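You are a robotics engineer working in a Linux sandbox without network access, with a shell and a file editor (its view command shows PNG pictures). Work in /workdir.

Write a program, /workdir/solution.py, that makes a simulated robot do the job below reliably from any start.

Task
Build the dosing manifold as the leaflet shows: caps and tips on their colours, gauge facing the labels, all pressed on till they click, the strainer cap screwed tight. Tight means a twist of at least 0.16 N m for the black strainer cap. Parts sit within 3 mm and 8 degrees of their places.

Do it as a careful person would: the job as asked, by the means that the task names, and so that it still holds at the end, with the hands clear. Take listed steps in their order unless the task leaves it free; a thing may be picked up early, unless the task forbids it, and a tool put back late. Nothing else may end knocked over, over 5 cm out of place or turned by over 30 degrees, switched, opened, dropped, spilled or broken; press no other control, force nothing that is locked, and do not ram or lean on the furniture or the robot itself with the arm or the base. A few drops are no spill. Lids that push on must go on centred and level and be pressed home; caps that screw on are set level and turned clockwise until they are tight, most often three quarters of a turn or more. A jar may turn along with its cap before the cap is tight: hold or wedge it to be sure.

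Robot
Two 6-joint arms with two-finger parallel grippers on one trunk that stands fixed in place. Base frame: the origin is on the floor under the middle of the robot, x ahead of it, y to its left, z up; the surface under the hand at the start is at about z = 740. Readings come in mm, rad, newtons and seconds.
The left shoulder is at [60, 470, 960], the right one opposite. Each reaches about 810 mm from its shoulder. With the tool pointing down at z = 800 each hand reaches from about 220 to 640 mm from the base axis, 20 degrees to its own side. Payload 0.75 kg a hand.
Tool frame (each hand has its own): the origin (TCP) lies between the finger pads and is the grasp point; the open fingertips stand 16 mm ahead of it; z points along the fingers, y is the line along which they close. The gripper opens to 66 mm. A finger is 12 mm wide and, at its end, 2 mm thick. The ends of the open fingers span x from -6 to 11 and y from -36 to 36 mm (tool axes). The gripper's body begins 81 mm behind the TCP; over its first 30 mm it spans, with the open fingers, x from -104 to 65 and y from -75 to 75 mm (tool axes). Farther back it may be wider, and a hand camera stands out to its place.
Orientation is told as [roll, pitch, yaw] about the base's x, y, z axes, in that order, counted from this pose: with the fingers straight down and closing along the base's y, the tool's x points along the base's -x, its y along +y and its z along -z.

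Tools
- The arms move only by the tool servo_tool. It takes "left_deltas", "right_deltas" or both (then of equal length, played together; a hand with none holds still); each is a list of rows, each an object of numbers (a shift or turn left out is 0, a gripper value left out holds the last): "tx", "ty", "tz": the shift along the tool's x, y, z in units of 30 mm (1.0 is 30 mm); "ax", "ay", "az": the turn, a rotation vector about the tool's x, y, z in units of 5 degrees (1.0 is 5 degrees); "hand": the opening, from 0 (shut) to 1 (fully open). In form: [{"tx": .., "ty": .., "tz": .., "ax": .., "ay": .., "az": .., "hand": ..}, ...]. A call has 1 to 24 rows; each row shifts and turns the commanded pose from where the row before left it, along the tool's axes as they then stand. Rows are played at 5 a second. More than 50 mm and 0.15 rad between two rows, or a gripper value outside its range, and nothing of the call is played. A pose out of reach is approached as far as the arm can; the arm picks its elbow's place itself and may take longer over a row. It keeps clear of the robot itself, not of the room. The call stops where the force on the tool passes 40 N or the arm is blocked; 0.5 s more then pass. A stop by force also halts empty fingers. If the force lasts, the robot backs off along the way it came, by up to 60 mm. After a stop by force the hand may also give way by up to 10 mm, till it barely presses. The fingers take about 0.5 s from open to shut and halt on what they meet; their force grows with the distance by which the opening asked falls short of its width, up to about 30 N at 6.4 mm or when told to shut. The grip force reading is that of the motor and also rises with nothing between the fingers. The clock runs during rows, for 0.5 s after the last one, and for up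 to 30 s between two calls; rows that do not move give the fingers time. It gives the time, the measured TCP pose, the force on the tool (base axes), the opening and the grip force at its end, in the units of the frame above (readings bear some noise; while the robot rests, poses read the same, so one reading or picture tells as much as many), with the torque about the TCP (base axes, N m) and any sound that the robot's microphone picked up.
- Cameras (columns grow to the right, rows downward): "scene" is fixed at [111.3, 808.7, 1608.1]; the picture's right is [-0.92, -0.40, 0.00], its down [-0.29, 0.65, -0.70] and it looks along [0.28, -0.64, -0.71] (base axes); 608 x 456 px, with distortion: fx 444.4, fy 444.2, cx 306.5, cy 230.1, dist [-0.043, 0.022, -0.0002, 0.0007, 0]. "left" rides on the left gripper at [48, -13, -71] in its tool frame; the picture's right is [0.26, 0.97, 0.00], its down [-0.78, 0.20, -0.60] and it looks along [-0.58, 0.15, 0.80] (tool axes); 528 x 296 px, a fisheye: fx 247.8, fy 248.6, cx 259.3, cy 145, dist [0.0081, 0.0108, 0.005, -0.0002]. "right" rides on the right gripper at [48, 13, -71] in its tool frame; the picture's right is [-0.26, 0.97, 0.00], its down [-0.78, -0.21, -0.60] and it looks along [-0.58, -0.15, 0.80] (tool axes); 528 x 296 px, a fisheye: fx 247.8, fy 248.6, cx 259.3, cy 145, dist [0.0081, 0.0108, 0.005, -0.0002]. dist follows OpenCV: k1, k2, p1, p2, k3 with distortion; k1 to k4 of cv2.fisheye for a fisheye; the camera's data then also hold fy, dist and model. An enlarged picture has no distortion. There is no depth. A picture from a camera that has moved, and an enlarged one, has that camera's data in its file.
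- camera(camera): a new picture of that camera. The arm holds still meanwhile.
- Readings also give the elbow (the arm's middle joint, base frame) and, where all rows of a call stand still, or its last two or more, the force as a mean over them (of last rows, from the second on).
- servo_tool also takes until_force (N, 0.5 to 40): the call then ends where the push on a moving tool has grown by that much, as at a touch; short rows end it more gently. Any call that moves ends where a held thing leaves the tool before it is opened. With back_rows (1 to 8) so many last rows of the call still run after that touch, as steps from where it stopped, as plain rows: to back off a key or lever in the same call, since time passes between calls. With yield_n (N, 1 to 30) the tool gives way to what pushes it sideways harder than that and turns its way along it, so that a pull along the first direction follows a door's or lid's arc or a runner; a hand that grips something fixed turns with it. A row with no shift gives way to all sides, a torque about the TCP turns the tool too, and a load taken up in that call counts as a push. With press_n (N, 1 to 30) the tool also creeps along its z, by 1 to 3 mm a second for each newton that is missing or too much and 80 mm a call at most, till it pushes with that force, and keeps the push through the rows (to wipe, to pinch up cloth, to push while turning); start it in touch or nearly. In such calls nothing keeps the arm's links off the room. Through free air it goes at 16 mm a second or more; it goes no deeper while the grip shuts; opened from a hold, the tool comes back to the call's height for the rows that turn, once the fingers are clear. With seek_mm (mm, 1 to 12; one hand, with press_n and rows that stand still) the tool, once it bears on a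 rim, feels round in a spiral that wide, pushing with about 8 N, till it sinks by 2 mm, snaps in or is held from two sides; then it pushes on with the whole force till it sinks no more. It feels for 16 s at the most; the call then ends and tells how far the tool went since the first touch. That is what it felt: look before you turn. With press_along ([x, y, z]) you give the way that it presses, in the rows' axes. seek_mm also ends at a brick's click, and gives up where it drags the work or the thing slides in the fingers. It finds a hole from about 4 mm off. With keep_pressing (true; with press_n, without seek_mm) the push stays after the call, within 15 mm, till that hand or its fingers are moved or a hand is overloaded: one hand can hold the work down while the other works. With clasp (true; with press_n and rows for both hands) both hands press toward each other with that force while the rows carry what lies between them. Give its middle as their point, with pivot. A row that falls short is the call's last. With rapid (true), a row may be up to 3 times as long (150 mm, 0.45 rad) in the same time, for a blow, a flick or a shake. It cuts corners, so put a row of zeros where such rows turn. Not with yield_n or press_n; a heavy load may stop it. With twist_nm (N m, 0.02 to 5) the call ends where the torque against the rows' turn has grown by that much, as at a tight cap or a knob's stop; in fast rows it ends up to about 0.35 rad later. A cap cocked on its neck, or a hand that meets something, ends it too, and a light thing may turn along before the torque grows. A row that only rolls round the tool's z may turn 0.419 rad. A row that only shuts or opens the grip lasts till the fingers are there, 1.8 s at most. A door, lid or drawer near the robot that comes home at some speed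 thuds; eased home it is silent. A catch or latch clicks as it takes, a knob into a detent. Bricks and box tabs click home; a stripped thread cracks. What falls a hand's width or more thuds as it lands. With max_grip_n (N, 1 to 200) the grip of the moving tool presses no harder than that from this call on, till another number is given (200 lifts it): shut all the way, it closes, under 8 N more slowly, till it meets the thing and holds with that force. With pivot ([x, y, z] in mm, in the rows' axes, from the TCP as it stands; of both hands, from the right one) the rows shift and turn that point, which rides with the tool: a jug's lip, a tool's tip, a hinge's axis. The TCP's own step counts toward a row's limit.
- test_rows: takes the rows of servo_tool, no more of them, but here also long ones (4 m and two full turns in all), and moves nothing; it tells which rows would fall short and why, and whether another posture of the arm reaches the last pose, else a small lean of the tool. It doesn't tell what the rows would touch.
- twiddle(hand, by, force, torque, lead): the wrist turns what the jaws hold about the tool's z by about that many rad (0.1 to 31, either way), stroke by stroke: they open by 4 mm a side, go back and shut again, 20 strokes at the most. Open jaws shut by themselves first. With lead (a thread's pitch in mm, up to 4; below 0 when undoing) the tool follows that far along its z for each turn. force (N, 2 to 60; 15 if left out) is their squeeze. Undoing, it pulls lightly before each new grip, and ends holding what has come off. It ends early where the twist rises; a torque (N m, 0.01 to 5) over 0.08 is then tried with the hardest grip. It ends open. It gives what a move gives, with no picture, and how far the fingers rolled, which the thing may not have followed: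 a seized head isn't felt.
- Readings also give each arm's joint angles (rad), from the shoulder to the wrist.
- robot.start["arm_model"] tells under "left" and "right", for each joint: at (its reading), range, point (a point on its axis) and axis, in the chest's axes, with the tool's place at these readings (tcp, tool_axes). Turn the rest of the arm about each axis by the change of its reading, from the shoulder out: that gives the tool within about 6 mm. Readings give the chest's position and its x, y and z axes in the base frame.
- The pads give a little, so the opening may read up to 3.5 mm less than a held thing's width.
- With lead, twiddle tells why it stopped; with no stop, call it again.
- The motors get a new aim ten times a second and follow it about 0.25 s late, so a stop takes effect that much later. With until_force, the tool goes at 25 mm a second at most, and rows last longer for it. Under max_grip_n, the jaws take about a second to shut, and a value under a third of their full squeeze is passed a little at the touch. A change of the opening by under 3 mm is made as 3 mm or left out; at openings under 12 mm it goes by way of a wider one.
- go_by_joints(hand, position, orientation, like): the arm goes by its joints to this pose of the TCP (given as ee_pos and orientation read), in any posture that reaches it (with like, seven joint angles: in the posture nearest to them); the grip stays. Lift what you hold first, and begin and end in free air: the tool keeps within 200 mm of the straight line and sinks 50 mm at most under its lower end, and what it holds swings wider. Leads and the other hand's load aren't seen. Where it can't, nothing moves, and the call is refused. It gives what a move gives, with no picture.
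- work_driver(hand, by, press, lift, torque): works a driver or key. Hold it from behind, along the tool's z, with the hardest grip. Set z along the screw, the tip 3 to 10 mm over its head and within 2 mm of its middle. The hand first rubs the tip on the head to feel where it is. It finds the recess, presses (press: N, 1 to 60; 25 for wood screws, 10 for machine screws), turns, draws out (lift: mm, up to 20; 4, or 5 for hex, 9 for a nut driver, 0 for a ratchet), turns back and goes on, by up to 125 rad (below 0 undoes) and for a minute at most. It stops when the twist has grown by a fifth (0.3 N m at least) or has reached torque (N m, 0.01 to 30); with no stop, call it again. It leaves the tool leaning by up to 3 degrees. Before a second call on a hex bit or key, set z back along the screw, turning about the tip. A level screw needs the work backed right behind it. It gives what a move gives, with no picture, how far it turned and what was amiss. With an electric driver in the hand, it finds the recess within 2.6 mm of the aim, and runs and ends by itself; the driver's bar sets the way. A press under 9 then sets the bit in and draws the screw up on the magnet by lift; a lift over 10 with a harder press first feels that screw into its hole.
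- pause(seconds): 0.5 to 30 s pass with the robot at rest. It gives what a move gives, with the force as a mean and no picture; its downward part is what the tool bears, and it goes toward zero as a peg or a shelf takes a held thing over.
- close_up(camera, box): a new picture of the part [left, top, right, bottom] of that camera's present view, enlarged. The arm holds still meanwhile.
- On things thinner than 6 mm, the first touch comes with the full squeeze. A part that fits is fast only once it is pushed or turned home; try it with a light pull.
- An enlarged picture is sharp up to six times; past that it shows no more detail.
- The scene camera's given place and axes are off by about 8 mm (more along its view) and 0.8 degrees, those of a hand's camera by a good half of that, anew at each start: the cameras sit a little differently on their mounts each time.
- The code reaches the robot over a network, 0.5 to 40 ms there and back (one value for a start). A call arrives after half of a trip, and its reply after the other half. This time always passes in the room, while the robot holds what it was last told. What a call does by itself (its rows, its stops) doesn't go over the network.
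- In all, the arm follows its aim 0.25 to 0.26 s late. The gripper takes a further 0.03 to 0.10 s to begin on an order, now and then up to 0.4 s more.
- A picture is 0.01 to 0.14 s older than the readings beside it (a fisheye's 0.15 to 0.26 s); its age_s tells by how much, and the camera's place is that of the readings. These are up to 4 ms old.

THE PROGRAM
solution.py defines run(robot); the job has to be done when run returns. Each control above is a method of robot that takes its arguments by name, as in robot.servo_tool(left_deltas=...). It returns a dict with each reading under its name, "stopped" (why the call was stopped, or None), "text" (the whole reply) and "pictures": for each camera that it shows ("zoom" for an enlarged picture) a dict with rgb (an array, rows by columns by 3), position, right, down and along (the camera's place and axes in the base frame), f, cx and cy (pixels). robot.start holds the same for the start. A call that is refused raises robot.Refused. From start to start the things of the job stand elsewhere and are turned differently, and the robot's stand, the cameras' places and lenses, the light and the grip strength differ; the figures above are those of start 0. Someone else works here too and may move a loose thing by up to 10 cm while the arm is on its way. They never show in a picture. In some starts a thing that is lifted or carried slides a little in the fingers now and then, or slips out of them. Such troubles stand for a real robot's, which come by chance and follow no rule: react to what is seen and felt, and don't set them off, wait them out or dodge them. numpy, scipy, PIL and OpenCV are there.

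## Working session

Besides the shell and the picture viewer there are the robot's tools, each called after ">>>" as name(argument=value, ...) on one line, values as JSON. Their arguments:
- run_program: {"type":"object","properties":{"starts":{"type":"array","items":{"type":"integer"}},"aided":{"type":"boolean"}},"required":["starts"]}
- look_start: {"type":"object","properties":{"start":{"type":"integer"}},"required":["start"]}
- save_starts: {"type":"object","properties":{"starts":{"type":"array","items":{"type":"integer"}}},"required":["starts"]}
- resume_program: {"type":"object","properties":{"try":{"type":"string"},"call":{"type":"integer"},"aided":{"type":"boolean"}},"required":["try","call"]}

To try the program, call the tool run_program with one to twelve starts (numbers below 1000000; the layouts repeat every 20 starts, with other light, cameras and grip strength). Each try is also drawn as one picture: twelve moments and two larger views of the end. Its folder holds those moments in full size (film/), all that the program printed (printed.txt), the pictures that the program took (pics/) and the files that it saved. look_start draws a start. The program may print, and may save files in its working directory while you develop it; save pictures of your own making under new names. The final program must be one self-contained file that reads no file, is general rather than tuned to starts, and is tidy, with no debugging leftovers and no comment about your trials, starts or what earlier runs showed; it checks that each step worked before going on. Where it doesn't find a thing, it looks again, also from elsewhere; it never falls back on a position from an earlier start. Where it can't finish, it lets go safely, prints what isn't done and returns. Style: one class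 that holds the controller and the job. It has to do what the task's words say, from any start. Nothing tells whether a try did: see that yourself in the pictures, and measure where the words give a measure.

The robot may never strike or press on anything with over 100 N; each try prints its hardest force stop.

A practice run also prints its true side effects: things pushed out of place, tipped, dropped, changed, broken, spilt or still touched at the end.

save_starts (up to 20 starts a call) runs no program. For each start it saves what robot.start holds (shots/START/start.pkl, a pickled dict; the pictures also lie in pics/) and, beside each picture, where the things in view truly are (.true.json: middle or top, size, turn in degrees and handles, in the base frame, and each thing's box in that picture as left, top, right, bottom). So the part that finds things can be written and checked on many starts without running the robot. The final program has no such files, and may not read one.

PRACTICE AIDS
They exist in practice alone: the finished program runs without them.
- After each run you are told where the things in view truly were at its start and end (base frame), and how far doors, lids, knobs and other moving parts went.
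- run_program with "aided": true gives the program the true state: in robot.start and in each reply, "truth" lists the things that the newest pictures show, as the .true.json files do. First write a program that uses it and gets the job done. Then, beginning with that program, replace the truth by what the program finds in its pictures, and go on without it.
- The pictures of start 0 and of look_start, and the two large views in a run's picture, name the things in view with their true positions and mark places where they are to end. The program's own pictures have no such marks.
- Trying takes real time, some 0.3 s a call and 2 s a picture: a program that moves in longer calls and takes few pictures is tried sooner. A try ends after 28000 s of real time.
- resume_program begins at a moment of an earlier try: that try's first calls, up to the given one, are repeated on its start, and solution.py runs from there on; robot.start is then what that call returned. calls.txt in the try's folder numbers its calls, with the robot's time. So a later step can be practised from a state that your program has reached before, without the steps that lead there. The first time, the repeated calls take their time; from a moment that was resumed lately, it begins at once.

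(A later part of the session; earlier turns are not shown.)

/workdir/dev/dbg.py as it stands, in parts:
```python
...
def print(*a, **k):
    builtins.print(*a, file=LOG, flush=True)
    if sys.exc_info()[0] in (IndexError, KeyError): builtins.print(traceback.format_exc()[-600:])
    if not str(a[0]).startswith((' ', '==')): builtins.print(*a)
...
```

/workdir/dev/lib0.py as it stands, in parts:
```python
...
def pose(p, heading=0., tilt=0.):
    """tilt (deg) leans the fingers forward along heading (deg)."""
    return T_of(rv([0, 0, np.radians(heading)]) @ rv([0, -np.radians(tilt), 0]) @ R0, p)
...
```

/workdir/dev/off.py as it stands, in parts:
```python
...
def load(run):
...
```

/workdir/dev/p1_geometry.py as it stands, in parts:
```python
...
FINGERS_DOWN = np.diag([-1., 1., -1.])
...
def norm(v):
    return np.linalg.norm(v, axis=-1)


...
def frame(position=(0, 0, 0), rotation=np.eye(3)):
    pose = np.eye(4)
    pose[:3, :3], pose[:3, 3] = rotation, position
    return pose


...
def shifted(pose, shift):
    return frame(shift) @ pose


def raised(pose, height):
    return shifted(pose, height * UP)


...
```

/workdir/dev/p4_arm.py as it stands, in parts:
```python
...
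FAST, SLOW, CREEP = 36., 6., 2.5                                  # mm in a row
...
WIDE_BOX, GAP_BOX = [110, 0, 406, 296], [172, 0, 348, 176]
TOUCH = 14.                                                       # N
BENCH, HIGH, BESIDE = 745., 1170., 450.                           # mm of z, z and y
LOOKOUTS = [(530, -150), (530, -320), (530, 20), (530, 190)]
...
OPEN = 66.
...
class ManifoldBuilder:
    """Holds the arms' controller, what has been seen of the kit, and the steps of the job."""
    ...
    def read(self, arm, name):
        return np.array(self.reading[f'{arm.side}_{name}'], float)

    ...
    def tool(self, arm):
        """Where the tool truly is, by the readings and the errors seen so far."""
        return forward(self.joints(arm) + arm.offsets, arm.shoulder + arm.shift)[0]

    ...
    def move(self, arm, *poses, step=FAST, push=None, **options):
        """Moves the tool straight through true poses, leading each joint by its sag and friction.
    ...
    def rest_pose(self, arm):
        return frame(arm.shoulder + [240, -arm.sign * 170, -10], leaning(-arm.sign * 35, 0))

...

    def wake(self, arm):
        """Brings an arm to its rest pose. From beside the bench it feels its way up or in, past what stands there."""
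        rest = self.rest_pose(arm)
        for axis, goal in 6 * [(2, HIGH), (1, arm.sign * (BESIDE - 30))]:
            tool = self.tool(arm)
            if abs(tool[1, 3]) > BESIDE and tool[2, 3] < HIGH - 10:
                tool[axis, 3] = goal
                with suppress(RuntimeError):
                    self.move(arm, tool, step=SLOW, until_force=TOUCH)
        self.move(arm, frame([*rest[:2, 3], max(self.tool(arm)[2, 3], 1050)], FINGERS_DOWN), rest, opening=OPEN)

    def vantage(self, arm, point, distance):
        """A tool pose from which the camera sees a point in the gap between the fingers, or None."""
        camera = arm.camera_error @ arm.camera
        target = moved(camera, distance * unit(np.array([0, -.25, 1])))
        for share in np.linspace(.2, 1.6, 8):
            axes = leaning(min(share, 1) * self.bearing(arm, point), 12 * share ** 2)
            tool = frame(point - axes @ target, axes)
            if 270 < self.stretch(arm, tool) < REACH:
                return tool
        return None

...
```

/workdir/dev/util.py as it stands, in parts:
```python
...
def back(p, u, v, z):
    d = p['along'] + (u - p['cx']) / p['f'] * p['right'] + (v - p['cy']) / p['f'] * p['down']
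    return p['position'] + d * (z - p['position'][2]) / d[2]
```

View /tmp/s.png

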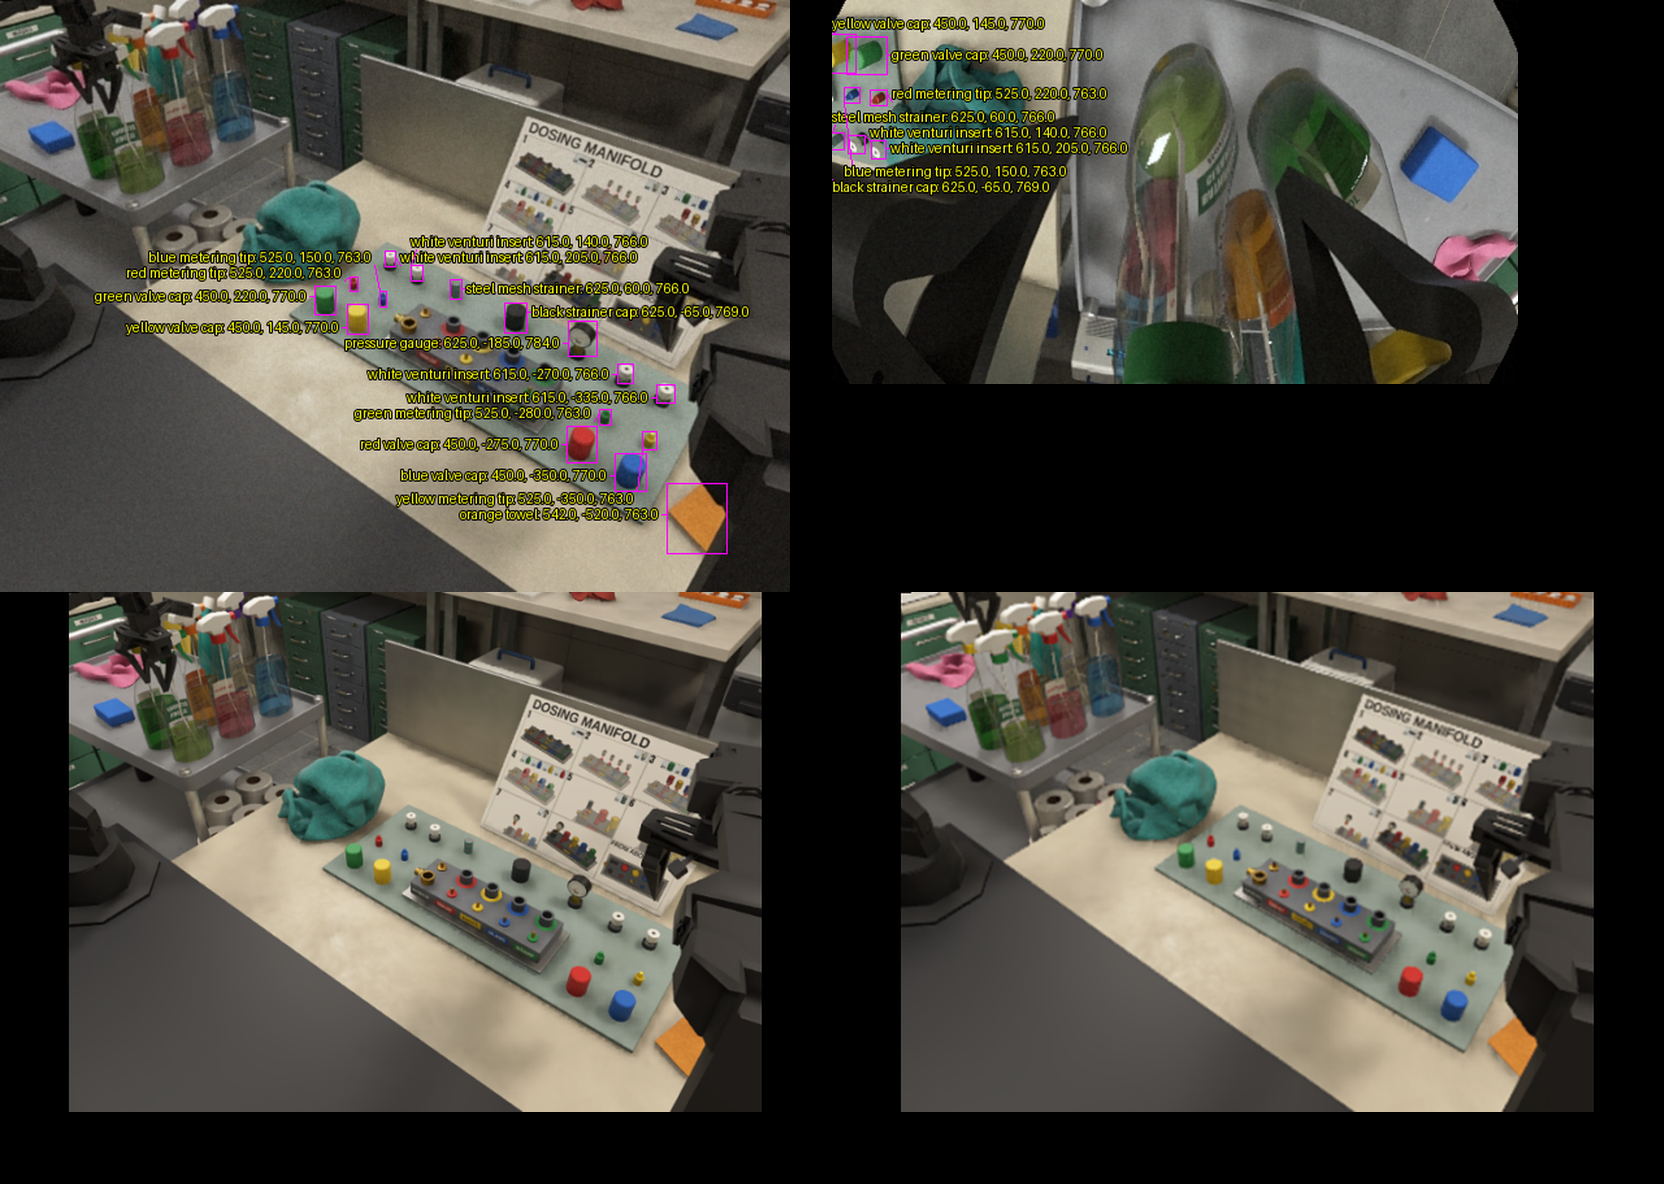

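```bash
cd /workdir/dev; python - <<'E'
import pickle,glob,numpy as np
rows=[]
for f in sorted(glob.glob('/workdir/shots/*/start.pkl'),key=lambda f:int(f.split('/')[-2])):
    s=pickle.load(open(f,'rb')); rows.append([int(f.split('/')[-2]),*s['left_ee_pos'],*s['right_ee_pos'],*s['left_contact_force']])
r=np.array(rows); np.set_printoptions(linewidth=200,suppress=True,precision=0)
print(len(r)); print(r[:,1:7].min(0), r[:,1:7].max(0))
print(r[:24])
E
cat > t_wake2.py <<'E'

def run(robot):
    b = ManifoldBuilder(robot)
    arm = b.arms[0]
    def shot(name):
        rgb = robot.close_up(camera='scene', box=[10, 0, 170, 120])['pictures']['zoom']['rgb']
        cv2.imwrite(name + '.png', rgb[..., ::-1])
    builtins.print(b.tool(arm)[:3, 3], b.read(arm, 'contact_force'))
    shot('a0')
    start = b.tool(arm)
    for k in range(1, 30):
        goal = raised(start, 4 * k)
        try: b.move(arm, goal, step=CREEP)
        except RuntimeError as e: builtins.print(e); break
        F = b.read(arm, 'contact_force')
        builtins.print(k, b.tool(arm)[:3, 3], F, b.read(arm, 'ft_torque') * 10)
        if k in (8, 14, 20): shot('a%d' % k)
        if norm(F) > 30: break
    shot('a99')
E
./mk.sh p1_geometry.py p2_vision.py p3_models.py p4_arm.py p5_job.py dbg.py t_wake2.py
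```

```text
101
[ 279.   41.  974.  292. -360.  997.] [ 454.  666. 1135.  478. -166. 1105.]
[[   0.  366.  663. 1070.  395. -319. 1050.    1.    0.   -1.]
 [   1.  280.   70. 1063.  366. -273. 1065.   -0.    0.    0.]
 [   2.  338.   98. 1012.  410. -252. 1012.    1.   -1.   -0.]
 [   3.  348.   49. 1020.  352. -224. 1033.   -0.   -0.   -1.]
 [   4.  344.   75. 1011.  356. -218. 1029.   -0.   -0.   -0.]
 [   5.  364.  664. 1107.  460. -330. 1022.    1.    1.   -0.]
 [   6.  365.  662. 1101.  409. -300. 1043.   -0.    0.   -0.]
 [   7.  342.   87.  975.  297. -191. 1104.    0.   -0.   -0.]
 [   8.  348.   51.  974.  379. -286. 1080.    0.    0.    0.]
 [   9.  342.   83.  975.  422. -295. 1005.    0.    0.    0.]
 [  10.  366.  664. 1053.  406. -321. 1064.    1.    0.   -0.]
 [  11.  344.   74.  974.  312. -167. 1057.    0.    0.   -0.]
 [  12.  349.   46.  974.  385. -229. 1022.   -0.    1.   -0.]
 [  13.  364.  663. 1072.  344. -238. 1077.    0.    0.    0.]
 [  14.  365.  663. 1056.  375. -278. 1090.    1.    0.   -1.]
 [  15.  342.   86.  996.  409. -234. 1008.    0.   -0.    0.]
 [  16.  343.   81.  975.  440. -322. 1030.    1.   -0.   -0.]
 [  17.  366.  664. 1076.  304. -180. 1085.    0.    0.    0.]
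 [  18.  370.  610. 1099.  348. -287. 1043.   -5.   -6.    4.]
 [  19.  366.  663. 1073.  362. -207. 1042.   -0.   -0.    0.]
 [  51.  434.  590. 1014.  332. -253. 1086.    1.   -1.   -1.]
 [1000.  340.   94. 1019.  348. -231. 1016.    0.    0.   -0.]
 [1001.  337.  105. 1047.  414. -299. 1048.    0.    0.   -0.]
 [1002.  344.   72.  974.  305. -177. 1095.    1.   -1.    0.]]
```

>>> run_program(starts=[63,65])

```text
start 63: the program ran to its end; ended at 44 s after 34 calls; force stops 0; side effects: none; picture: runs/040_start63/film.png
truly, at the start (base frame, mm): white venturi insert middle [615.0, 205.0, 766.0], turned -90.0 degrees; white venturi insert middle [615.0, 140.0, 766.0], turned -90.0 degrees; white venturi insert middle [615.0, -270.0, 766.0], turned -90.0 degrees; white venturi insert middle [615.0, -335.0, 766.0], turned -90.0 degrees; steel mesh strainer middle [625.0, 60.0, 766.0], turned -90.0 degrees; red valve cap middle [450.0, -275.0, 770.0], turned -90.0 degrees; red metering tip middle [525.0, 220.0, 763.0], turned -90.0 degrees; yellow valve cap middle [450.0, 145.0, 770.0], turned -90.0 degrees; yellow metering tip middle [525.0, -350.0, 763.0], turned -90.0 degrees; blue valve cap middle [450.0, -350.0, 770.0], turned -90.0 degrees; blue metering tip middle [525.0, 150.0, 763.0], turned -90.0 degrees; green valve cap middle [450.0, 220.0, 770.0], turned -90.0 degrees; green metering tip middle [525.0, -280.0, 763.0], turned -90.0 degrees; black strainer cap middle [625.0, -65.0, 769.0], turned -90.0 degrees; pressure gauge middle [625.0, -185.0, 784.0], turned -90.0 degrees; orange towel middle [542.0, -520.0, 763.0], its own corners [[518.0, -564.0, 743.0], [651.0, -635.0, 751.0], [655.0, -569.0, 765.0], [405.0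, -508.0, 743.0]], 26% lying open
truly, at the end (base frame, mm): white venturi insert middle [615.0, 205.0, 766.0], turned -90.0 degrees; white venturi insert middle [615.0, 140.0, 766.0], turned -90.0 degrees; white venturi insert middle [615.0, -270.0, 766.0], turned -90.0 degrees; white venturi insert middle [615.0, -335.0, 766.0], turned -90.0 degrees; steel mesh strainer middle [625.0, 60.0, 766.0], turned -90.0 degrees; red valve cap middle [450.0, -275.0, 770.0], turned -90.0 degrees; red metering tip middle [525.0, 220.0, 763.0], turned -90.0 degrees; yellow valve cap middle [450.0, 145.0, 770.0], turned -90.0 degrees; yellow metering tip middle [525.0, -350.0, 763.0], turned -90.0 degrees; blue valve cap middle [450.0, -350.0, 770.0], turned -90.0 degrees; blue metering tip middle [525.0, 150.0, 763.0], turned -90.0 degrees; green valve cap middle [450.0, 220.0, 770.0], turned -90.0 degrees; green metering tip middle [525.0, -280.0, 763.0], turned -90.0 degrees; black strainer cap middle [625.0, -65.0, 769.0], turned -90.0 degrees; pressure gauge middle [625.0, -185.0, 784.0], turned -90.0 degrees; orange towel middle [542.0, -520.0, 763.0], its own corners [[518.0, -564.0, 743.0], [651.0, -635.0, 751.0], [655.0, -569.0, 765.0], [405.0, -508.0, 743.0]], 26% lying open
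[ 369.7  663.5 1050.9] [-0.2  1.0  0.7]
1 [ 370.1  663.4 1060.7] [-0.7 -0.3 -6.9] [ 2.9 -2.3 -0.2]
2 [ 369.9  663.3 1059.2] [-7.1 -4.7 -5.5] [ 1.3 -2.8  0.0]
3 [ 368.9  663.5 1062.0] [ 0.7  0.1 -7.3] [ 2.7 -2.1  0.4]
4 [ 369.3  663.9 1066.9] [-9.3 -5.3 -7.3] [ 1.2 -3.0 -0.2]
5 [ 369.9  663.4 1070.9] [-9.4 -4.6 -6.9] [ 0.7 -3.9 -0.1]
6 [ 369.5  663.1 1074.3] [-8.9 -6.4 -7.9] [ 0.8 -3.8 -0.6]
7 [ 370.3  663.5 1079.3] [-9.8 -5.9 -7.3] [ 0.9 -3.5 -0.1]
8 [ 369.6  662.9 1082.2] [-7.8 -4.9 -6.8] [ 1.2 -3.7  0.3]
9 [ 369.8  663.2 1086.9] [-8.7 -5.6 -7.4] [ 1.0 -3.6 -0.1]
10 [ 370.0  663.2 1090.7] [-9.4 -6.7 -7.6] [ 1.2 -3.4 -0.1]
11 [ 369.9  663.8 1095.4] [-9.8 -7.1 -8.4] [ 1.2 -3.1 -0.2]
12 [ 369.8  663.1 1098.8] [-10.2  -6.7  -7.7] [ 2.3 -1.6 -0.1]
13 [ 370.1  663.4 1103.4] [-9.2 -6.4 -8.0] [ 0.5 -3.6 -0.1]
14 [ 369.7  663.3 1106.8] [-9.4 -5.8 -8.6] [ 0.7 -3.8 -0.1]
15 [ 370.0  663.4 1111.1] [-9.9 -6.6 -8.9] [ 0.7 -3.7  0.1]
16 [ 370.2  663.8 1114.8] [-10.4  -5.8  -9.0] [ 0.8 -3.8 -0.2]
17 [ 369.7  663.4 1119.3] [-10.1  -5.9  -9.4] [ 1.2 -3.6 -0.2]
18 [ 370.0  663.6 1123.3] [-11.4  -6.7  -9.6] [ 0.6 -3.0 -0.4]
19 [ 368.9  663.3 1127.0] [ 0.1  0.1 -7.3] [ 0.7 -3.8  0.0]
20 [ 369.1  663.4 1131.2] [-10.1  -5.9  -8.7] [ 3.4 -2.1  0.4]
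21 [ 369.3  663.5 1134.7] [-10.5  -6.2 -11.0] [ 1.1 -3.2 -0.3]
22 [ 369.5  663.6 1138.2] [-10.5  -6.9 -10.1] [ 0.6 -3.4 -0.2]
23 [ 370.0  664.0 1142.1] [-10.8  -6.4 -10.4] [ 0.9 -3.8  0.2]
24 [ 369.6  663.8 1146.5] [-9.1 -6.4 -9.7] [ 1.0 -3.6 -0.3]
25 [ 369.2  663.5 1151.5] [-10.5  -5.8  -9.9] [ 1.1 -3.4 -0.4]
26 [ 369.6  663.5 1155.0] [-10.3  -5.9 -11.2] [ 0.5 -3.3 -0.5]
27 [ 369.7  663.5 1159.3] [-11.0  -7.0 -11.2] [ 0.9 -3.1 -0.3]
28 [ 370.1  664.2 1163.1] [-11.3  -6.3 -11.7] [ 1.3 -2.9 -0.5]
29 [ 369.7  663.8 1166.8] [-12.2  -6.3 -12.0] [ 0.9 -3.3 -0.1]

start 65: the program ran to its end; ended at 45 s after 34 calls; force stops 0; side effects: none; picture: runs/040_start65/film.png
truly, at the start (base frame, mm): white venturi insert middle [615.0, 205.0, 766.0], turned -90.0 degrees; white venturi insert middle [615.0, 140.0, 766.0], turned -90.0 degrees; white venturi insert middle [615.0, -270.0, 766.0], turned -90.0 degrees; white venturi insert middle [615.0, -335.0, 766.0], turned -90.0 degrees; steel mesh strainer middle [625.0, 60.0, 766.0], turned -90.0 degrees; red valve cap middle [450.0, -275.0, 770.0], turned -90.0 degrees; red metering tip middle [525.0, 220.0, 763.0], turned -90.0 degrees; yellow valve cap middle [450.0, 145.0, 770.0], turned -90.0 degrees; yellow metering tip middle [525.0, -350.0, 763.0], turned -90.0 degrees; blue valve cap middle [450.0, -350.0, 770.0], turned -90.0 degrees; blue metering tip middle [525.0, 150.0, 763.0], turned -90.0 degrees; green valve cap middle [450.0, 220.0, 770.0], turned -90.0 degrees; green metering tip middle [525.0, -280.0, 763.0], turned -90.0 degrees; black strainer cap middle [625.0, -65.0, 769.0], turned -90.0 degrees; pressure gauge middle [625.0, -185.0, 784.0], turned -90.0 degrees;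 manifold block middle [490.0, -62.0, 780.0], turned -90.0 degrees
truly, at the end (base frame, mm): white venturi insert middle [615.0, 205.0, 766.0], turned -90.0 degrees; white venturi insert middle [615.0, 140.0, 766.0], turned -90.0 degrees; white venturi insert middle [615.0, -270.0, 766.0], turned -90.0 degrees; white venturi insert middle [615.0, -335.0, 766.0], turned -90.0 degrees; steel mesh strainer middle [625.0, 60.0, 766.0], turned -90.0 degrees; red valve cap middle [450.0, -275.0, 770.0], turned -90.0 degrees; red metering tip middle [525.0, 220.0, 763.0], turned -90.0 degrees; yellow valve cap middle [450.0, 145.0, 770.0], turned -90.0 degrees; yellow metering tip middle [525.0, -350.0, 763.0], turned -90.0 degrees; blue valve cap middle [450.0, -350.0, 770.0], turned -90.0 degrees; blue metering tip middle [525.0, 150.0, 763.0], turned -90.0 degrees; green valve cap middle [450.0, 220.0, 770.0], turned -90.0 degrees; green metering tip middle [525.0, -280.0, 763.0], turned -90.0 degrees; black strainer cap middle [625.0, -65.0, 769.0], turned -90.0 degrees; pressure gauge middle [625.0, -185.0, 784.0], turned -90.0 degrees; manifold block middle [490.0, -62.0, 780.0], turned -90.0 degrees
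[ 365.6  664.2 1057.4] [ 1.1  0.2 -0.1]
1 [ 366.6  664.8 1065.3] [-4.9 -3.3 -5.8] [ 0.9 -2.4  0.3]
2 [ 366.5  664.4 1065.6] [-2.3 -0.5 -2.7] [ 0.6 -2.2 -0.2]
3 [ 366.0  664.4 1070.2] [-8.2 -5.6 -7.4] [ 0.5 -3.0 -0.1]
4 [ 365.0  664.1 1073.0] [-6.6 -4.3 -7.7] [ 0.7 -3.5  0.1]
5 [ 364.7  664.0 1076.7] [-6.6 -4.0 -6.4] [ 0.8 -2.9  0.1]
6 [ 364.4  664.0 1081.4] [-8.1 -5.6 -7.5] [ 0.4 -3.1  0.2]
7 [ 364.7  663.4 1086.8] [-6.7 -5.3 -4.6] [-1.4  0.0  0.2]
8 [ 365.2  663.7 1090.6] [-8.5 -6.0 -7.4] [ 0.7 -3.0  0.0]
9 [ 365.3  663.5 1094.3] [-9.0 -5.0 -7.1] [ 0.8 -2.5 -0.1]
10 [ 365.0  664.4 1098.9] [-2.9 -1.9 -2.8] [-2.1  1.2 -0.3]
11 [ 364.2  662.9 1102.5] [ 3.7  2.9 -1.8] [-1.0  1.3 -0.5]
12 [ 365.6  664.5 1105.7] [-8.4 -7.1 -6.9] [ 2.3 -1.7  0.7]
13 [ 365.6  664.2 1108.2] [-6.7 -3.2 -6.6] [ 0.9 -3.0  0.0]
14 [ 365.5  663.9 1114.2] [-9.1 -6.0 -7.9] [ 1.8 -2.6 -0.3]
15 [ 365.5  663.8 1117.5] [-9.2 -6.6 -8.0] [ 2.0 -2.4  0.0]
16 [ 365.9  663.9 1121.2] [-9.0 -5.5 -8.4] [ 1.9 -2.1  0.0]
17 [ 365.3  663.6 1125.8] [-8.7 -5.8 -9.1] [ 2.2 -2.3  0.1]
18 [ 366.2  664.1 1129.7] [-8.0 -6.8 -8.8] [ 2.1 -2.7  0.6]
19 [ 364.7  662.8 1134.6] [ 3.6  1.6 -2.8] [-0.7  1.4  0.2]
20 [ 364.6  663.4 1137.5] [-10.1  -6.1  -9.0] [ 2.1 -2.1  0.3]
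21 [ 365.8  664.4 1141.6] [-8.7 -6.2 -9.1] [ 1.8 -2.0 -0.1]
22 [ 366.1  664.6 1145.5] [-10.2  -6.3 -10.3] [ 2.0 -2.5  0.5]
23 [ 366.2  664.8 1149.3] [-10.0  -6.2  -9.6] [ 2.0 -2.3  0.4]
24 [ 366.3  664.7 1153.9] [-10.1  -7.2 -10.3] [ 1.9 -1.9  0.5]
25 [ 366.6  664.8 1157.2] [-10.5  -5.9 -10.4] [ 2.4 -2.1  0.2]
26 [ 365.9  664.7 1159.6] [-6.0 -2.1 -7.4] [ 0.9 -3.2 -0.8]
27 [ 365.7  664.0 1166.2] [-10.5  -6.7 -10.9] [ 2.5 -2.0  1.0]
28 [ 365.1  664.1 1169.8] [-10.4  -6.0 -11.3] [ 0.5 -3.0 -0.1]
29 [ 365.8  664.2 1173.6] [-10.1  -6.9 -11.0] [ 0.8 -2.9 -0.4]
```

```bash
cd /workdir/runs; ls -d 03[0-7]_*; python - <<'E'
import pickle,glob,numpy as np
for f in sorted(glob.glob('/workdir/shots/*/start.pkl'),key=lambda f:int(f.split('/')[-2])):
    s=pickle.load(open(f,'rb')); p=s['left_ee_pos']
    if p[1]>300 and (abs(p[0]-366)>8 or abs(p[1]-663)>6 or np.linalg.norm(s['left_contact_force'])>4): print(f.split('/')[-2],p,s['left_contact_force'],s['left_orientation'])
E
for d in 034_* 035_*; do echo $d; grep -m8 "move\|find_camera" $d/log.txt | sed '/find_camera/,$d' | cut -c1-125; done
```

```text
034_start1007
034_start1010
034_start1011
034_start1018
034_start1057
034_start1079
034_start18
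034_start51
035_start1057
035_start1079
035_start47
035_start48
035_start50
035_start51
036_start47
037_start47
18 [370.0, 609.5, 1099.0] [-5.0, -6.2, 3.5] [-0.037, -0.013, 0.029]
51 [433.8, 590.5, 1014.5] [1.0, -0.8, -1.0] [-0.093, 0.066, -0.481]
1007 [369.9, 616.3, 1103.5] [-2.5, -3.7, 3.7] [0.028, -0.112, -0.063]
1010 [369.0, 611.8, 1098.6] [-5.0, -5.3, 3.3] [-0.035, -0.009, 0.023]
1011 [390.0, 618.6, 1121.6] [-0.8, -1.7, 1.5] [-0.007, -0.063, -0.187]
1018 [373.7, 603.7, 1076.8] [-4.9, -4.9, 3.0] [-0.026, -0.035, -0.098]
1037 [371.3, 613.1, 1099.3] [-4.6, -5.2, 4.1] [-0.008, -0.05, 0.005]
1046 [370.3, 607.3, 1098.4] [-3.7, -3.6, 2.5] [-0.042, -0.009, 0.01]
1057 [454.3, 621.1, 1121.7] [-1.6, -0.8, -2.1] [0.225, -0.276, -0.424]
1079 [374.7, 655.3, 1135.4] [-0.1, -1.0, 3.8] [0.131, -0.18, -0.112]
034_start1007
    move 4 l d 66  err [-1.0 -0.8  5.1] F [ -8.5  -4.4 -10.3] w 65.7  
    move 5 l d 196  err [ -1.3 191.5   0.6] F [-6.0 -3.4 -5.7] w 65.7 ["stopped in row 3 (left hand): the force on the tool c
    move 7 l d 6  err [ 1.9  1.1 -0.2] F [7.6 4.1 7.8] w 65.7  
    move 16 l d 193  err [-0.2 -0.3 -0.6] F [-8.4  1.8 -8.8] w 65.7  
    move 21 l d 259  err [-0.2  0.1  1.1] F [1.1 0.4 4.7] w 65.7  
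034_start1010
    move 4 l d 71  err [-1.2 -0.4  5.6] F [-8.1 -3.2 -9.2] w 65.7  
    move 6 l d 191  err [ -1.0 188.1  -0.1] F [-6.1 -3.3 -5.2] w 65.7 ["stopped in row 3 (left hand): the force on the tool c
    move 7 l d 6  err [ 1.8  1.6 -1.9] F [0.8 0.1 0.6] w 65.7 ["stopped in row 5 (left hand): the force on the tool changed b
    move 9 l d 190  err [ -0.4 172.2  -0.9] F [-4.7 -3.6 -5.0] w 65.7 ["stopped in row 5 (left hand): the force on the tool c
    move 10 l d 3  err [ 1.6  1.0 -1.5] F [-7.8 -4.5 -9.5] w 65.7  
    move 12 l d 173  err [ -0.6 169.2  -0.7] F [-6.7 -3.3 -6.1] w 65.7 ["stopped in row 3 (left hand): the force on the tool 
    move 13 l d 2  err [ 1.6  0.6 -1.7] F [-7.9 -4.0 -9.4] w 65.7  
    move 14 l d 170  err [ -1.6 164.5   0.8] F [-4.5 -2.0 -3.5] w 65.7 ["stopped in row 3 (left hand): the force on the tool 
034_start1011
    move 3 l d 48  err [-1.1 -0.3  5.1] F [0.0 0.1 1.3] w 66.0 ["stopped in row 10 (left hand): the force on the tool changed
    move 4 l d 198  err [ -0.0 194.3  -2.7] F [-6.2 -3.0 -5.5] w 66.0 ["stopped in row 3 (left hand): the force on the tool c
    move 6 l d 2  err [0.2 0.4 2.3] F [7.1 2.6 7.2] w 66.0  
    move 15 l d 195  err [ 1.3  1.4 -3.9] F [-8.3  1.6 -7.3] w 66.0  
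    move 20 l d 266  err [-0.1 -0.1 -0.3] F [-1.2  0.9  1.8] w 66.0  
034_start1018
    move 5 l d 93  err [-1.2 -1.1  6.0] F [4.0 1.8 5.0] w 65.5 ["stopped in row 18 (left hand): the force on the tool changed
    move 14 l d 183  err [ 1.0  1.0 -1.1] F [-5.2  1.3 -6.4] w 65.5  
    move 19 l d 266  err [-0.5 -1.0  1.8] F [ 0.8 -1.1  5.4] w 65.5  
034_start1057
    move 4 l d 48  err [-1.3 -0.5  8.2] F [-2.3 -1.4 -1.7] w 66.0 ["stopped in row 12 (left hand): the force on the tool chan
    move 5 l d 201  err [ -0.4 198.8  -1.5] F [-8.5 -4.1 -9.1] w 66.0 ["stopped in row 2 (left hand): the force on the tool c
    move 6 l d 7  err [0.1 0.1 1.7] F [-8.4 -4.2 -8.5] w 66.0 ["stopped in row 3 (left hand): the force on the tool changed b
    move 7 l d 199  err [  0.8 195.4  -0.9] F [-7.1 -3.9 -8.2] w 66.0 ["stopped in row 3 (left hand): the force on the tool c
    move 8 l d 1  err [0.1 0.0 1.0] F [7.3 2.6 5.9] w 66.0  
    move 18 l d 195  err [ 0.8  2.7 -1.2] F [-9.4  1.4 -8.2] w 66.0  
    move 23 l d 295  err [-2.2 -3.4 -0.6] F [-1.2  0.2  3.5] w 66.0  
034_start1079
    move 3 l d 35  err [-0.1 -0.6  5.2] F [-1.4 -1.6 -2.0] w 65.8 ["stopped in row 9 (left hand): the force on the tool chang
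    move 4 l d 235  err [  0.2 230.1  -1.2] F [-6.7 -5.0 -8.5] w 65.8 ["stopped in row 3 (left hand): the force on the tool c
    move 5 l d 4  err [ 2.0  1.1 -0.8] F [-1.2 -1.5 -1.3] w 65.8 ["stopped in row 4 (left hand): the force on the tool change
    move 6 l d 231  err [ -0.6 226.1  -0.6] F [-8.3 -5.6 -8.9] w 65.8 ["stopped in row 3 (left hand): the force on the tool c
    move 8 l d 1  err [ 2.0  1.2 -1.4] F [-8.8 -5.0 -8.9] w 65.8  
    move 9 l d 227  err [ -0.6 222.1  -0.4] F [-8.6 -5.9 -9.7] w 65.8 ["stopped in row 3 (left hand): the force on the tool c
    move 10 l d 2  err [ 2.0  0.6 -1.6] F [-7.4 -5.2 -8.4] w 65.8  
    move 12 l d 223  err [ -2.2 217.6   0.3] F [-7.6 -4.1 -6.3] w 65.8 ["stopped in row 3 (left hand): the force on the tool 
034_start18
    move 4 l d 71  err [-0.6 -0.6  4.2] F [4.6 2.7 7.8] w 65.4 ["stopped in row 14 (left hand): the force on the tool changed
    move 13 l d 189  err [ 0.1  0.8 -2.8] F [-7.9  2.2 -7.2] w 65.4  
    move 18 l d 262  err [ 0.2 -0.3  0.5] F [ 0.4 -1.0  4.4] w 65.4  
034_start51
    move 2 l d 156  err [  -0.4   -1.1 -150.0] F [ 1.0 -0.3  0.3] w 66.0 ["stopped in row 3 (left hand): the force on the too
    move 3 l d 169  err [ -0.6 163.2  -0.9] F [-10.5  -4.3  -4.7] w 66.0 ["stopped in row 3 (left hand): the force on the too
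    move 4 l d 151  err [  -0.4   -3.0 -145.1] F [7.1 2.0 3.8] w 66.0 ["stopped in row 3 (left hand): the force on the tool c
    move 13 l d 160  err [ 1.4  2.1 -2.5] F [-10.7   1.3  -3.4] w 66.0  
    move 18 l d 195  err [-0.7 -0.3  0.5] F [-0.3 -0.3  3.2] w 66.0  
035_start1057
    move 4 l d 48  err [-1.3 -0.5  8.2] F [-2.3 -1.4 -1.7] w 66.0 ["stopped in row 12 (left hand): the force on the tool chan
    move 10 l d 422  err [-0.9 -0.3 -1.0] F [-2.1  1.4  1.1] w 66.0  
035_start1079
    move 3 l d 35  err [-0.2 -0.5  5.3] F [-1.4 -1.6 -2.1] w 65.8 ["stopped in row 9 (left hand): the force on the tool chang
    move 9 l d 427  err [-0.5  0.5 -1.6] F [-1.1  0.6  5.0] w 65.8  
035_start47
    move 3 l d 39  err [-1.5 -0.7  6.0] F [ -9.4  -3.0 -10.4] w 65.6  
    move 9 l d 405  err [ 0.3 -1.5  0.6] F [ 1.2 -0.5  4.5] w 65.6  
035_start48
    move 4 l d 97  err [ -0.0  -0.4 -12.0] F [4.4 3.2 7.3] w 65.9 ["stopped in row 15 (left hand): the force on the tool chan
    move 16 l d 244  err [ 3.2  3.5 -1.3] F [-8.2  1.5 -7.1] w 65.9  
    move 21 l d 250  err [-0.5 -0.8 -1.0] F [ 0.9 -1.0  4.9] w 65.9  
035_start50
    move 5 l d 97  err [-1.7 -0.4  4.2] F [4.7 2.2 5.3] w 65.9 ["stopped in row 18 (left hand): the force on the tool changed
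    move 11 l d 431  err [-0.3  0.4 -3.6] F [0.9 0.9 4.4] w 65.9  
035_start51
    move 2 l d 156  err [  -0.4   -1.1 -150.0] F [ 1.0 -0.3  0.3] w 66.0 ["stopped in row 3 (left hand): the force on the too
    move 3 l d 169  err [ -0.6 163.2  -0.9] F [-10.5  -4.3  -4.7] w 66.0 ["stopped in row 3 (left hand): the force on the too
    move 4 l d 151  err [  -0.4   -3.0 -145.1] F [7.1 2.0 3.8] w 66.0 ["stopped in row 3 (left hand): the force on the tool c
    move 13 l d 160  err [ 1.4  2.1 -2.5] F [-10.7   1.3  -3.4] w 66.0  
    move 18 l d 195  err [-0.7 -0.3  0.5] F [-0.3 -0.3  3.2] w 66.0  
```

```bash
cd /workdir/runs; for s in 60 62; do echo "#### $s"; awk '/^== insert for the yellow/{p=1} /^== insert for the blue/{p=0} p' 038_start$s/log.txt | grep -v "fit take\|fit see_rest" | cut -c1-170 | tail -n +8 | grep -v "fit fit_manifold\|fit see_held"; done
```

```text
#### 60
    move 173 l d 242  err [ 1.9 -0.2 -0.3] F [-15.5  17.9  -0.5] w 19.8  [-5.5  8.1 64.4]
    move 175 l d 23  err [-0.5 -0.6 -0.1] F [ 3.4 -3.4  4.6] w 19.8  [-7.9  8.0 40.9]
   SIGHT foot [-7.8  8.2 40.9] tilt [-0.2 -0.1] grip at [ 0.1 -0.2 27.6] lean 38.6 stretch 568
    move 177 l d 17  err [-1.2 -0.3 -0.7] F [-16.7  18.7   0.9] w 19.8  [-1.2 -0.2 27.3]
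    move 178 l d 4  err [-1.0 -0.3  0.4] F [-14.8  16.7   2.2] w 19.8  [-1.1 -0.2 23.4]
   SIGHT foot [-1.0 -0.3 23.7] tilt [ 0.3 -0.4] grip at [ 0.1 -0.2 27.8] lean 38.9 stretch 578
    move 180 l d 1  err [ 0.3 -2.1  2.1] F [ 13.3 -15.2  -4.0] w 19.8  [ 0.3 -2.3 25.1]
    move 181 l d 3  err [-0.2 -1.4  1.0] F [ 17.3 -22.3  -5.3] w 19.8  [-0.3 -1.4 24.0]
    move 183 l d 2  err [ 0.3 -0.9  1.2] F [ 15.6 -19.6  -4.1] w 19.8  [ 0.3 -0.9 24.2]
   SIGHT foot [ 0.1 -1.0 24.5] tilt [-0.0  0.1] grip at [ 0.3 -0.4 27.3] lean 38.8 stretch 578
    move 184 l d 2  err [-0.4 -0.2 -0.1] F [ 19.0 -22.3  -4.4] w 19.8  [-0.4 -0.2 22.9]
   SIGHT foot [-0.5 -0.3 22.7] tilt [ 0.1 -0.0] grip at [ 0.2 -0.2 27.7] lean 38.9 stretch 577
    move 186 l d 5 push 0.5 err [-0.3  0.1  0.8] F [ 3.2 -3.3  5.8] w 19.8  [-0.0 -0.0 18.8]
    move 187 l d 3 push 2 err [ 0.0 -0.2  2.5] F [-0.7  0.3  7.1] w 19.8  [ 0.3 -0.4 18.4]
    move 189 l d 3 push 4 err [-0.2  0.5 -0.5] F [-5.8  6.4  5.3] w 19.8  [-0.0  0.4 14.8]
    move 190 l d 3 push 4 err [-0.2  0.5  1.5] F [-8.7 10.9  7.9] w 19.8  [-0.1  0.4 13.3]
    move 192 l d 3 push 4 err [-0.2  0.4  3.0] F [-8.2 10.1  9.3] w 19.8  [-0.1  0.3 13.3]
    move 193 l d 3 push 8 err [-0.0  0.3  0.8] F [ 0.4 -1.0 13.1] w 19.8  [ 0.0  0.2 11.1]
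    move 195 l d 3 push 8 err [-0.0  0.3  2.9] F [-0.7 -0.5 15.7] w 19.8  [ 0.0  0.2 11.0]
    move 196 l d 3 push 12 err [-0.1  0.4  2.1] F [-8.3 10.6 16.8] w 19.8  [ 0.0  0.2 10.1]
    move 198 l d 3 push 16 err [-0.2  0.5  1.7] F [ 2.9 -3.5 21.8] w 19.8  [-0.2  0.3  8.8]
    move 199 l d 3 push 16 err [-0.1  0.6  2.7] F [ 1.6 -1.1 23.4] w 19.8  [-0.1  0.3  8.5]
    move 201 l d 3 push 20 err [-1.6  1.9 -5.4] F [ 4.1 -4.3 24.9] w 19.7  [-2.0  2.2  0.1]
    move 202 l d 4 push 20 err [-1.4  1.8  2.9] F [ 0.1 -1.7 32.9] w 19.7  [-1.7  1.9 -0.1]
    move 204 l d 0 push 0 err [-0.2  0.1  0.0] F [ 8.7 -9.6 -2.1] w 19.7  [-1.9  1.9 -0.1]
    move 208 l d 12  err [-0.3  0.7 -1.5] F [ 5.1 -5.3 -7.5] w 30.7  
 FINAL insert for the yellow socket 0.92 [-0.0  0.1  4.6] [-3.7 -3.0  0.0] 47
== finish insert for the yellow socket lean 0
    move 214 l d 431  err [-0.0 -0.6  0.9] F [ 8.0 -6.0 -1.4] w 30.7  
    move 218 r d 315  err [ 0.7 -1.3  0.2] F [-9.4 -8.6 -0.5] w 35.0  
 FINAL insert for the yellow socket 0.82 [-0.5  0.4  5.6] [-2.0 -2.8  0.0] 49
    move 221 r d 40  err [-0.9  0.1 -0.3] F [-13.6 -11.8   1.6] w 8.0  
    move 222 r d 1  err [-0.1  0.6  0.1] F [-12.2 -10.6   0.3] w 8.0  
    move 224 r d 3 push 4 err [-0.8 -0.5 -2.9] F [-5.2 -5.5  7.4] w 8.0  [-0.9 -0.7  6.9]
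    move 225 r d 3 push 4 err [-0.4 -0.3  2.8] F [-0.8 -0.9 11.6] w 8.1  [-0.4 -0.4  6.6]
    move 226 r d 3 push 8 err [ 1.6 -1.1  2.1] F [ 3.7  3.5 16.7] w 8.1  [ 1.9 -1.1  5.7]
    move 228 r d 4 push 12 err [ 1.8 -1.9  2.5] F [-1.1 -1.3 18.9] w 8.1  [ 2.1 -2.0  5.2]
    move 230 r d 4 push 16 err [ 0.9 -2.6 -0.5] F [-2.8 -3.6 22.1] w 8.1  [ 1.0 -2.9  1.7]
    move 231 r d 4 push 16 err [ 1.1 -2.5  2.9] F [ 0.6 -0.1 26.5] w 8.1  [ 1.2 -2.8  1.6]
    move 233 r d 4 push 20 err [ 1.2 -2.4  2.9] F [ 6.6  4.7 33.2] w 8.1  [ 1.4 -2.7  1.4]
    move 234 r d 15  err [-1.3  0.5 -1.0] F [ 2.3  2.4 -6.9] w 8.0  
 FINAL insert for the yellow socket 0.92 [0.0 0.2 0.1] [-0.6  0.9 -0.0] 52
  CHECKPOINT 146 insert for the blue socket
#### 62
    move 161 l d 240  err [ 0.1 -0.5 -0.8] F [-11.7  16.4  -1.0] w 19.5  [-7.8  7.5 64.5]
    move 163 l d 24  err [-1.0 -0.5  0.9] F [ 0.5 -0.8  3.7] w 19.5  [-9.1  7.5 41.9]
   SIGHT foot [-8.8  7.7 42.4] tilt [-0.0  0.0] grip at [ 0.4 -0.8 28.8] lean 38.9 stretch 561
    move 166 l d 19  err [-1.5 -0.4  0.5] F [-15.7  17.9   1.3] w 19.5  [-1.6 -0.2 28.5]
    move 167 l d 6  err [-1.0 -0.3 -0.7] F [-1.6  2.0  4.5] w 19.5  [-1.0 -0.2 22.3]
   SIGHT foot [-1.1 -0.4 22.1] tilt [ 0.1 -0.1] grip at [ 0.0 -0.5 28.9] lean 38.9 stretch 571
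    move 168 l d 1  err [ 1.0 -0.3  1.2] F [  7.5 -12.5  -6.3] w 19.5  [ 1.1 -0.4 24.3]
    move 170 l d 2  err [ 1.1  0.3 -1.2] F [-1.6  1.5  2.2] w 19.5  [ 1.2  0.3 21.8]
    move 171 l d 2  err [ 0.1  0.6 -1.8] F [ 17.2 -22.6  -4.9] w 19.5  [-0.1  0.6 21.2]
   SIGHT foot [-0.4  0.7 21.3] tilt [ 0.4 -0.1] grip at [ 0.3 -0.4 28.9] lean 38.9 stretch 571
    move 173 l d 2  err [ 0.7  0.9 -0.7] F [ 14.0 -16.9  -5.0] w 19.5  [ 0.8  1.1 22.3]
    move 174 l d 1  err [-1.2 -0.3  0.1] F [  8.7 -11.7  -6.1] w 19.5  [-1.3 -0.2 23.1]
    move 175 l d 1  err [ 0.7 -0.6  0.9] F [-14.7  18.6   1.9] w 19.5  [ 0.9 -0.7 23.9]
   SIGHT foot [ 1.2 -0.7 23.8] tilt [-0.2  0.2] grip at [ 0.0 -0.5 28.8] lean 38.9 stretch 571
    move 177 l d 1  err [0.5 0.1 0.3] F [ 15.8 -18.9  -6.8] w 19.5  [ 0.6 -0.0 23.3]
    move 178 l d 1  err [-0.1 -0.3  0.3] F [-5.6  6.7  2.3] w 19.5  [-0.2 -0.5 23.3]
    move 180 l d 0  err [0.4 0.0 0.2] F [-2.5  3.5  2.7] w 19.5  [ 0.4 -0.1 23.2]
    move 181 l d 5 push 0.5 err [0.3 0.2 1.0] F [-9.7 11.7  3.8] w 19.5  [ 0.5  0.1 19.0]
    move 183 l d 3 push 2 err [ 0.5 -0.1  2.6] F [-3.2  3.4  6.7] w 19.5  [ 0.6 -0.2 18.6]
    move 184 l d 3 push 4 err [ 0.8 -0.1  2.4] F [ 3.2 -4.9  9.0] w 19.5  [ 1.0 -0.4 18.0]
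    move 186 l d 3 push 6 err [ 0.3  0.2 -0.2] F [-7.3 11.0  9.4] w 19.2  [ 0.3 -0.0 14.8]
    move 187 l d 3 push 4 err [0.2 0.1 3.0] F [-3.8  5.2 11.1] w 19.2  [ 0.2 -0.1 14.8]
    move 189 l d 3 push 8 err [-0.3  0.2  1.1] F [-2.3  1.9 13.5] w 19.2  [-0.5 -0.1 12.9]
    move 190 l d 3 push 8 err [-0.3  0.1  2.6] F [ 0.8 -0.1 15.4] w 19.2  [-0.5 -0.2 12.5]
    move 192 l d 3 push 12 err [-0.1  0.1  3.1] F [-0.1  1.1 18.5] w 19.2  [-0.3 -0.2 12.5]
    move 194 l d 3 push 16 err [-0.7  0.8 -1.9] F [-3.1  2.2 20.0] w 18.6  [-1.5  0.4  7.6]
    move 195 l d 3 push 16 err [-0.8  0.6  2.2] F [-2.7  4.8 23.7] w 18.6  [-1.5  0.2  6.7]
    move 197 l d 3 push 20 err [-0.9  0.8  2.1] F [ 1.4 -2.0 26.3] w 18.6  [-1.7  0.2  5.8]
    move 198 l d 3 push 24 err [-1.0  0.9  2.1] F [ 1.1 -0.3 30.7] w 18.6  [-2.0  0.1  4.9]
    move 200 l d 3 push 28 err [-0.7  1.2  2.4] F [-2.4  5.1 34.0] w 18.6  [-2.0  0.0  4.3]
    move 202 l d 3 push 32 err [-0.4  1.7  1.8] F [-3.4  6.6 35.3] w 18.6  [-2.2 -0.0  3.1]
    move 205 l d 3 push 32 err [-1.0  2.4  0.9] F [-5.5  9.7 36.5] w 18.6  [-3.3  0.5  1.0]
    move 207 l d 4 push 32 err [-1.2  2.8  1.6] F [ 10.8 -14.9   2.0] w 18.6 ['stopped in row 7 (left hand): the force on the tool passed its limit at 40 N (the readings 
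    move 208 l d 4 push 32 err [-1.2  3.1  3.0] F [-0.6  1.0  0.2] w 18.6 ['stopped in row 5 (left hand): the force on the tool passed its limit at 41 N (the readings are
    move 210 l d 0 push 0 err [-0.0  0.0  0.1] F [-8.2  8.1  0.5] w 18.6  [-4.0  0.7 -0.1]
    move 214 l d 12  err [-1.1  0.2 -4.9] F [ 2.4 -3.8 -6.8] w 30.6  
 FINAL insert for the yellow socket 0.83 [-0.1  0.1  3.4] [-4.2 -1.3  0.0] 45
== finish insert for the yellow socket lean 0
    move 219 l d 423  err [ 0.2 -0.0  1.5] F [ 8.8 -6.1 -1.6] w 30.6  
    move 224 r d 317  err [ 0.5 -0.7 -0.2] F [-13.8 -12.2  -1.2] w 35.1  
 FINAL insert for the yellow socket 0.87 [-0.4  0.4  4.9] [-2.6 -2.4  0.0] 47
    move 227 r d 41  err [ 1.5 -0.2  0.9] F [-5.3 -5.4  2.0] w 8.1  
    move 228 r d 2  err [0.3 0.6 0.7] F [3.6 3.1 2.9] w 8.1  
    move 229 r d 1  err [-0.7 -0.3 -1.0] F [-4.9 -4.1  1.4] w 8.1  
    move 231 r d 1  err [-0.9 -0.6 -3.2] F [ 9.4  8.7 -5.4] w 8.1  
    move 232 r d 3  err [0.7 0.1 1.8] F [ 0.1  0.4 -6.5] w 8.1  
    move 233 r d 2  err [0.4 0.7 1.5] F [2.5 3.2 3.5] w 8.1  
    move 235 r d 3 push 4 err [-1.7 -1.6 -4.8] F [8.0 7.3 9.4] w 8.1  [-2.0 -1.9  5.6]
    move 236 r d 4 push 4 err [-1.1 -1.5  2.5] F [ 0.4  0.7 13.2] w 8.1  [-1.2 -1.8  5.1]
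    move 238 r d 4 push 8 err [ 0.7 -2.0  2.5] F [-0.8 -1.2 17.4] w 8.1  [ 0.8 -2.1  4.6]
    move 240 r d 4 push 12 err [ 1.6 -2.8  1.9] F [ 2.5  2.1 22.3] w 8.1  [ 1.5 -2.7  3.5]
    move 241 r d 4 push 16 err [ 0.9 -3.3  1.2] F [-3.9 -4.3 26.1] w 8.1  [ 0.8 -3.2  1.7]
    move 242 r d 5 push 16 err [ 0.9 -3.3  2.8] F [ 4.3  2.6 29.4] w 8.1  [ 0.8 -3.2  1.5]
    move 244 r d 5 push 20 err [ 0.2 -3.7  2.5] F [-2.7 -2.8 30.8] w 8.1  [-0.0 -3.7  1.0]
    move 245 r d 5 push 24 err [ 0.1 -3.9  3.5] F [-0.5 -0.5  3.1] w 8.1 ['stopped in row 4 (right hand): the force on the tool passed its limit at 41 N (the readings are
    move 247 r d 15  err [ 0.1  0.1 -4.3] F [ 3.4  3.2 -6.1] w 8.1  
 FINAL insert for the yellow socket 0.85 [0.1 0.2 0.2] [-0.4  1.2  0.0] 50
  CHECKPOINT 156 insert for the blue socket
```

```bash
cd /workdir/dev; python - <<'E'
s=open('p4_arm.py').read()
a=s.index("    def wake(self, arm):"); b=s.index("    def vantage(self")
s=s[:a]+'''    def feel_along(self, arm, axis, goal):
        """Takes the hand along a base axis, in steps too short to press hard, until it is there or is held up."""
        for _ in range(40):
            tool = self.tool(arm)
            step = np.clip(goal - tool[axis, 3], -15, 15)
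            if abs(step) < 10:
                return
            self.move(arm, shifted(tool, step * np.eye(3)[axis]), step=SLOW)
            if (self.tool(arm) - tool)[axis, 3] / step < .35:
                self.move(arm, tool, step=SLOW)
                return

    def hemmed_in(self, arm):
        """Whether the hand is low beside the bench, where unseen things may stand."""
        _, y, z = self.tool(arm)[:3, 3]
        return abs(y) > BESIDE and z < HIGH - 15

    def wake(self, arm):
        """Brings an arm to its rest pose. From beside the bench it first feels its way up, in or back."""
        rest = self.rest_pose(arm)
        for axis, goal in 3 * [(2, HIGH), (1, arm.sign * (BESIDE - 30)), (0, rest[0, 3])]:
            if self.hemmed_in(arm):
                self.feel_along(arm, axis, goal)
        if self.hemmed_in(arm):
            raise RuntimeError(f'the {arm.side} hand is caught')
        self.move(arm, frame([*rest[:2, 3], max(self.tool(arm)[2, 3], 1050)], FINGERS_DOWN), rest, opening=OPEN)

'''+s[b:]
s=s.replace("TOUCH = 14.                                                       # N\n","")
open('p4_arm.py','w').write(s)
E
grep -n "suppress\|TOUCH\|until_force\|\*\*options" p[1-6]_[gvmajr]*.py | grep -v _old
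cat > t_wake.py <<'E'

def run(robot):
    b = ManifoldBuilder(robot)
    arm = b.arms[0]
    try: b.wake(arm)
    except RuntimeError as e: builtins.print(e)
    for l in open('log.txt'): builtins.print(' '.join(l.split()[1:])[:90])
E
```

```text
p1_geometry.py:6:from contextlib import suppress
p4_arm.py:84:    def play(self, arm, commands, opening=None, **options):
p4_arm.py:97:            self.call(self.robot.servo_tool, **{f'{arm.side}_deltas': rows[first:first + 24]}, **options)
p4_arm.py:110:    def move(self, arm, *poses, step=FAST, push=None, **options):
p4_arm.py:131:        done = self.play(arm, commands, **options)
```

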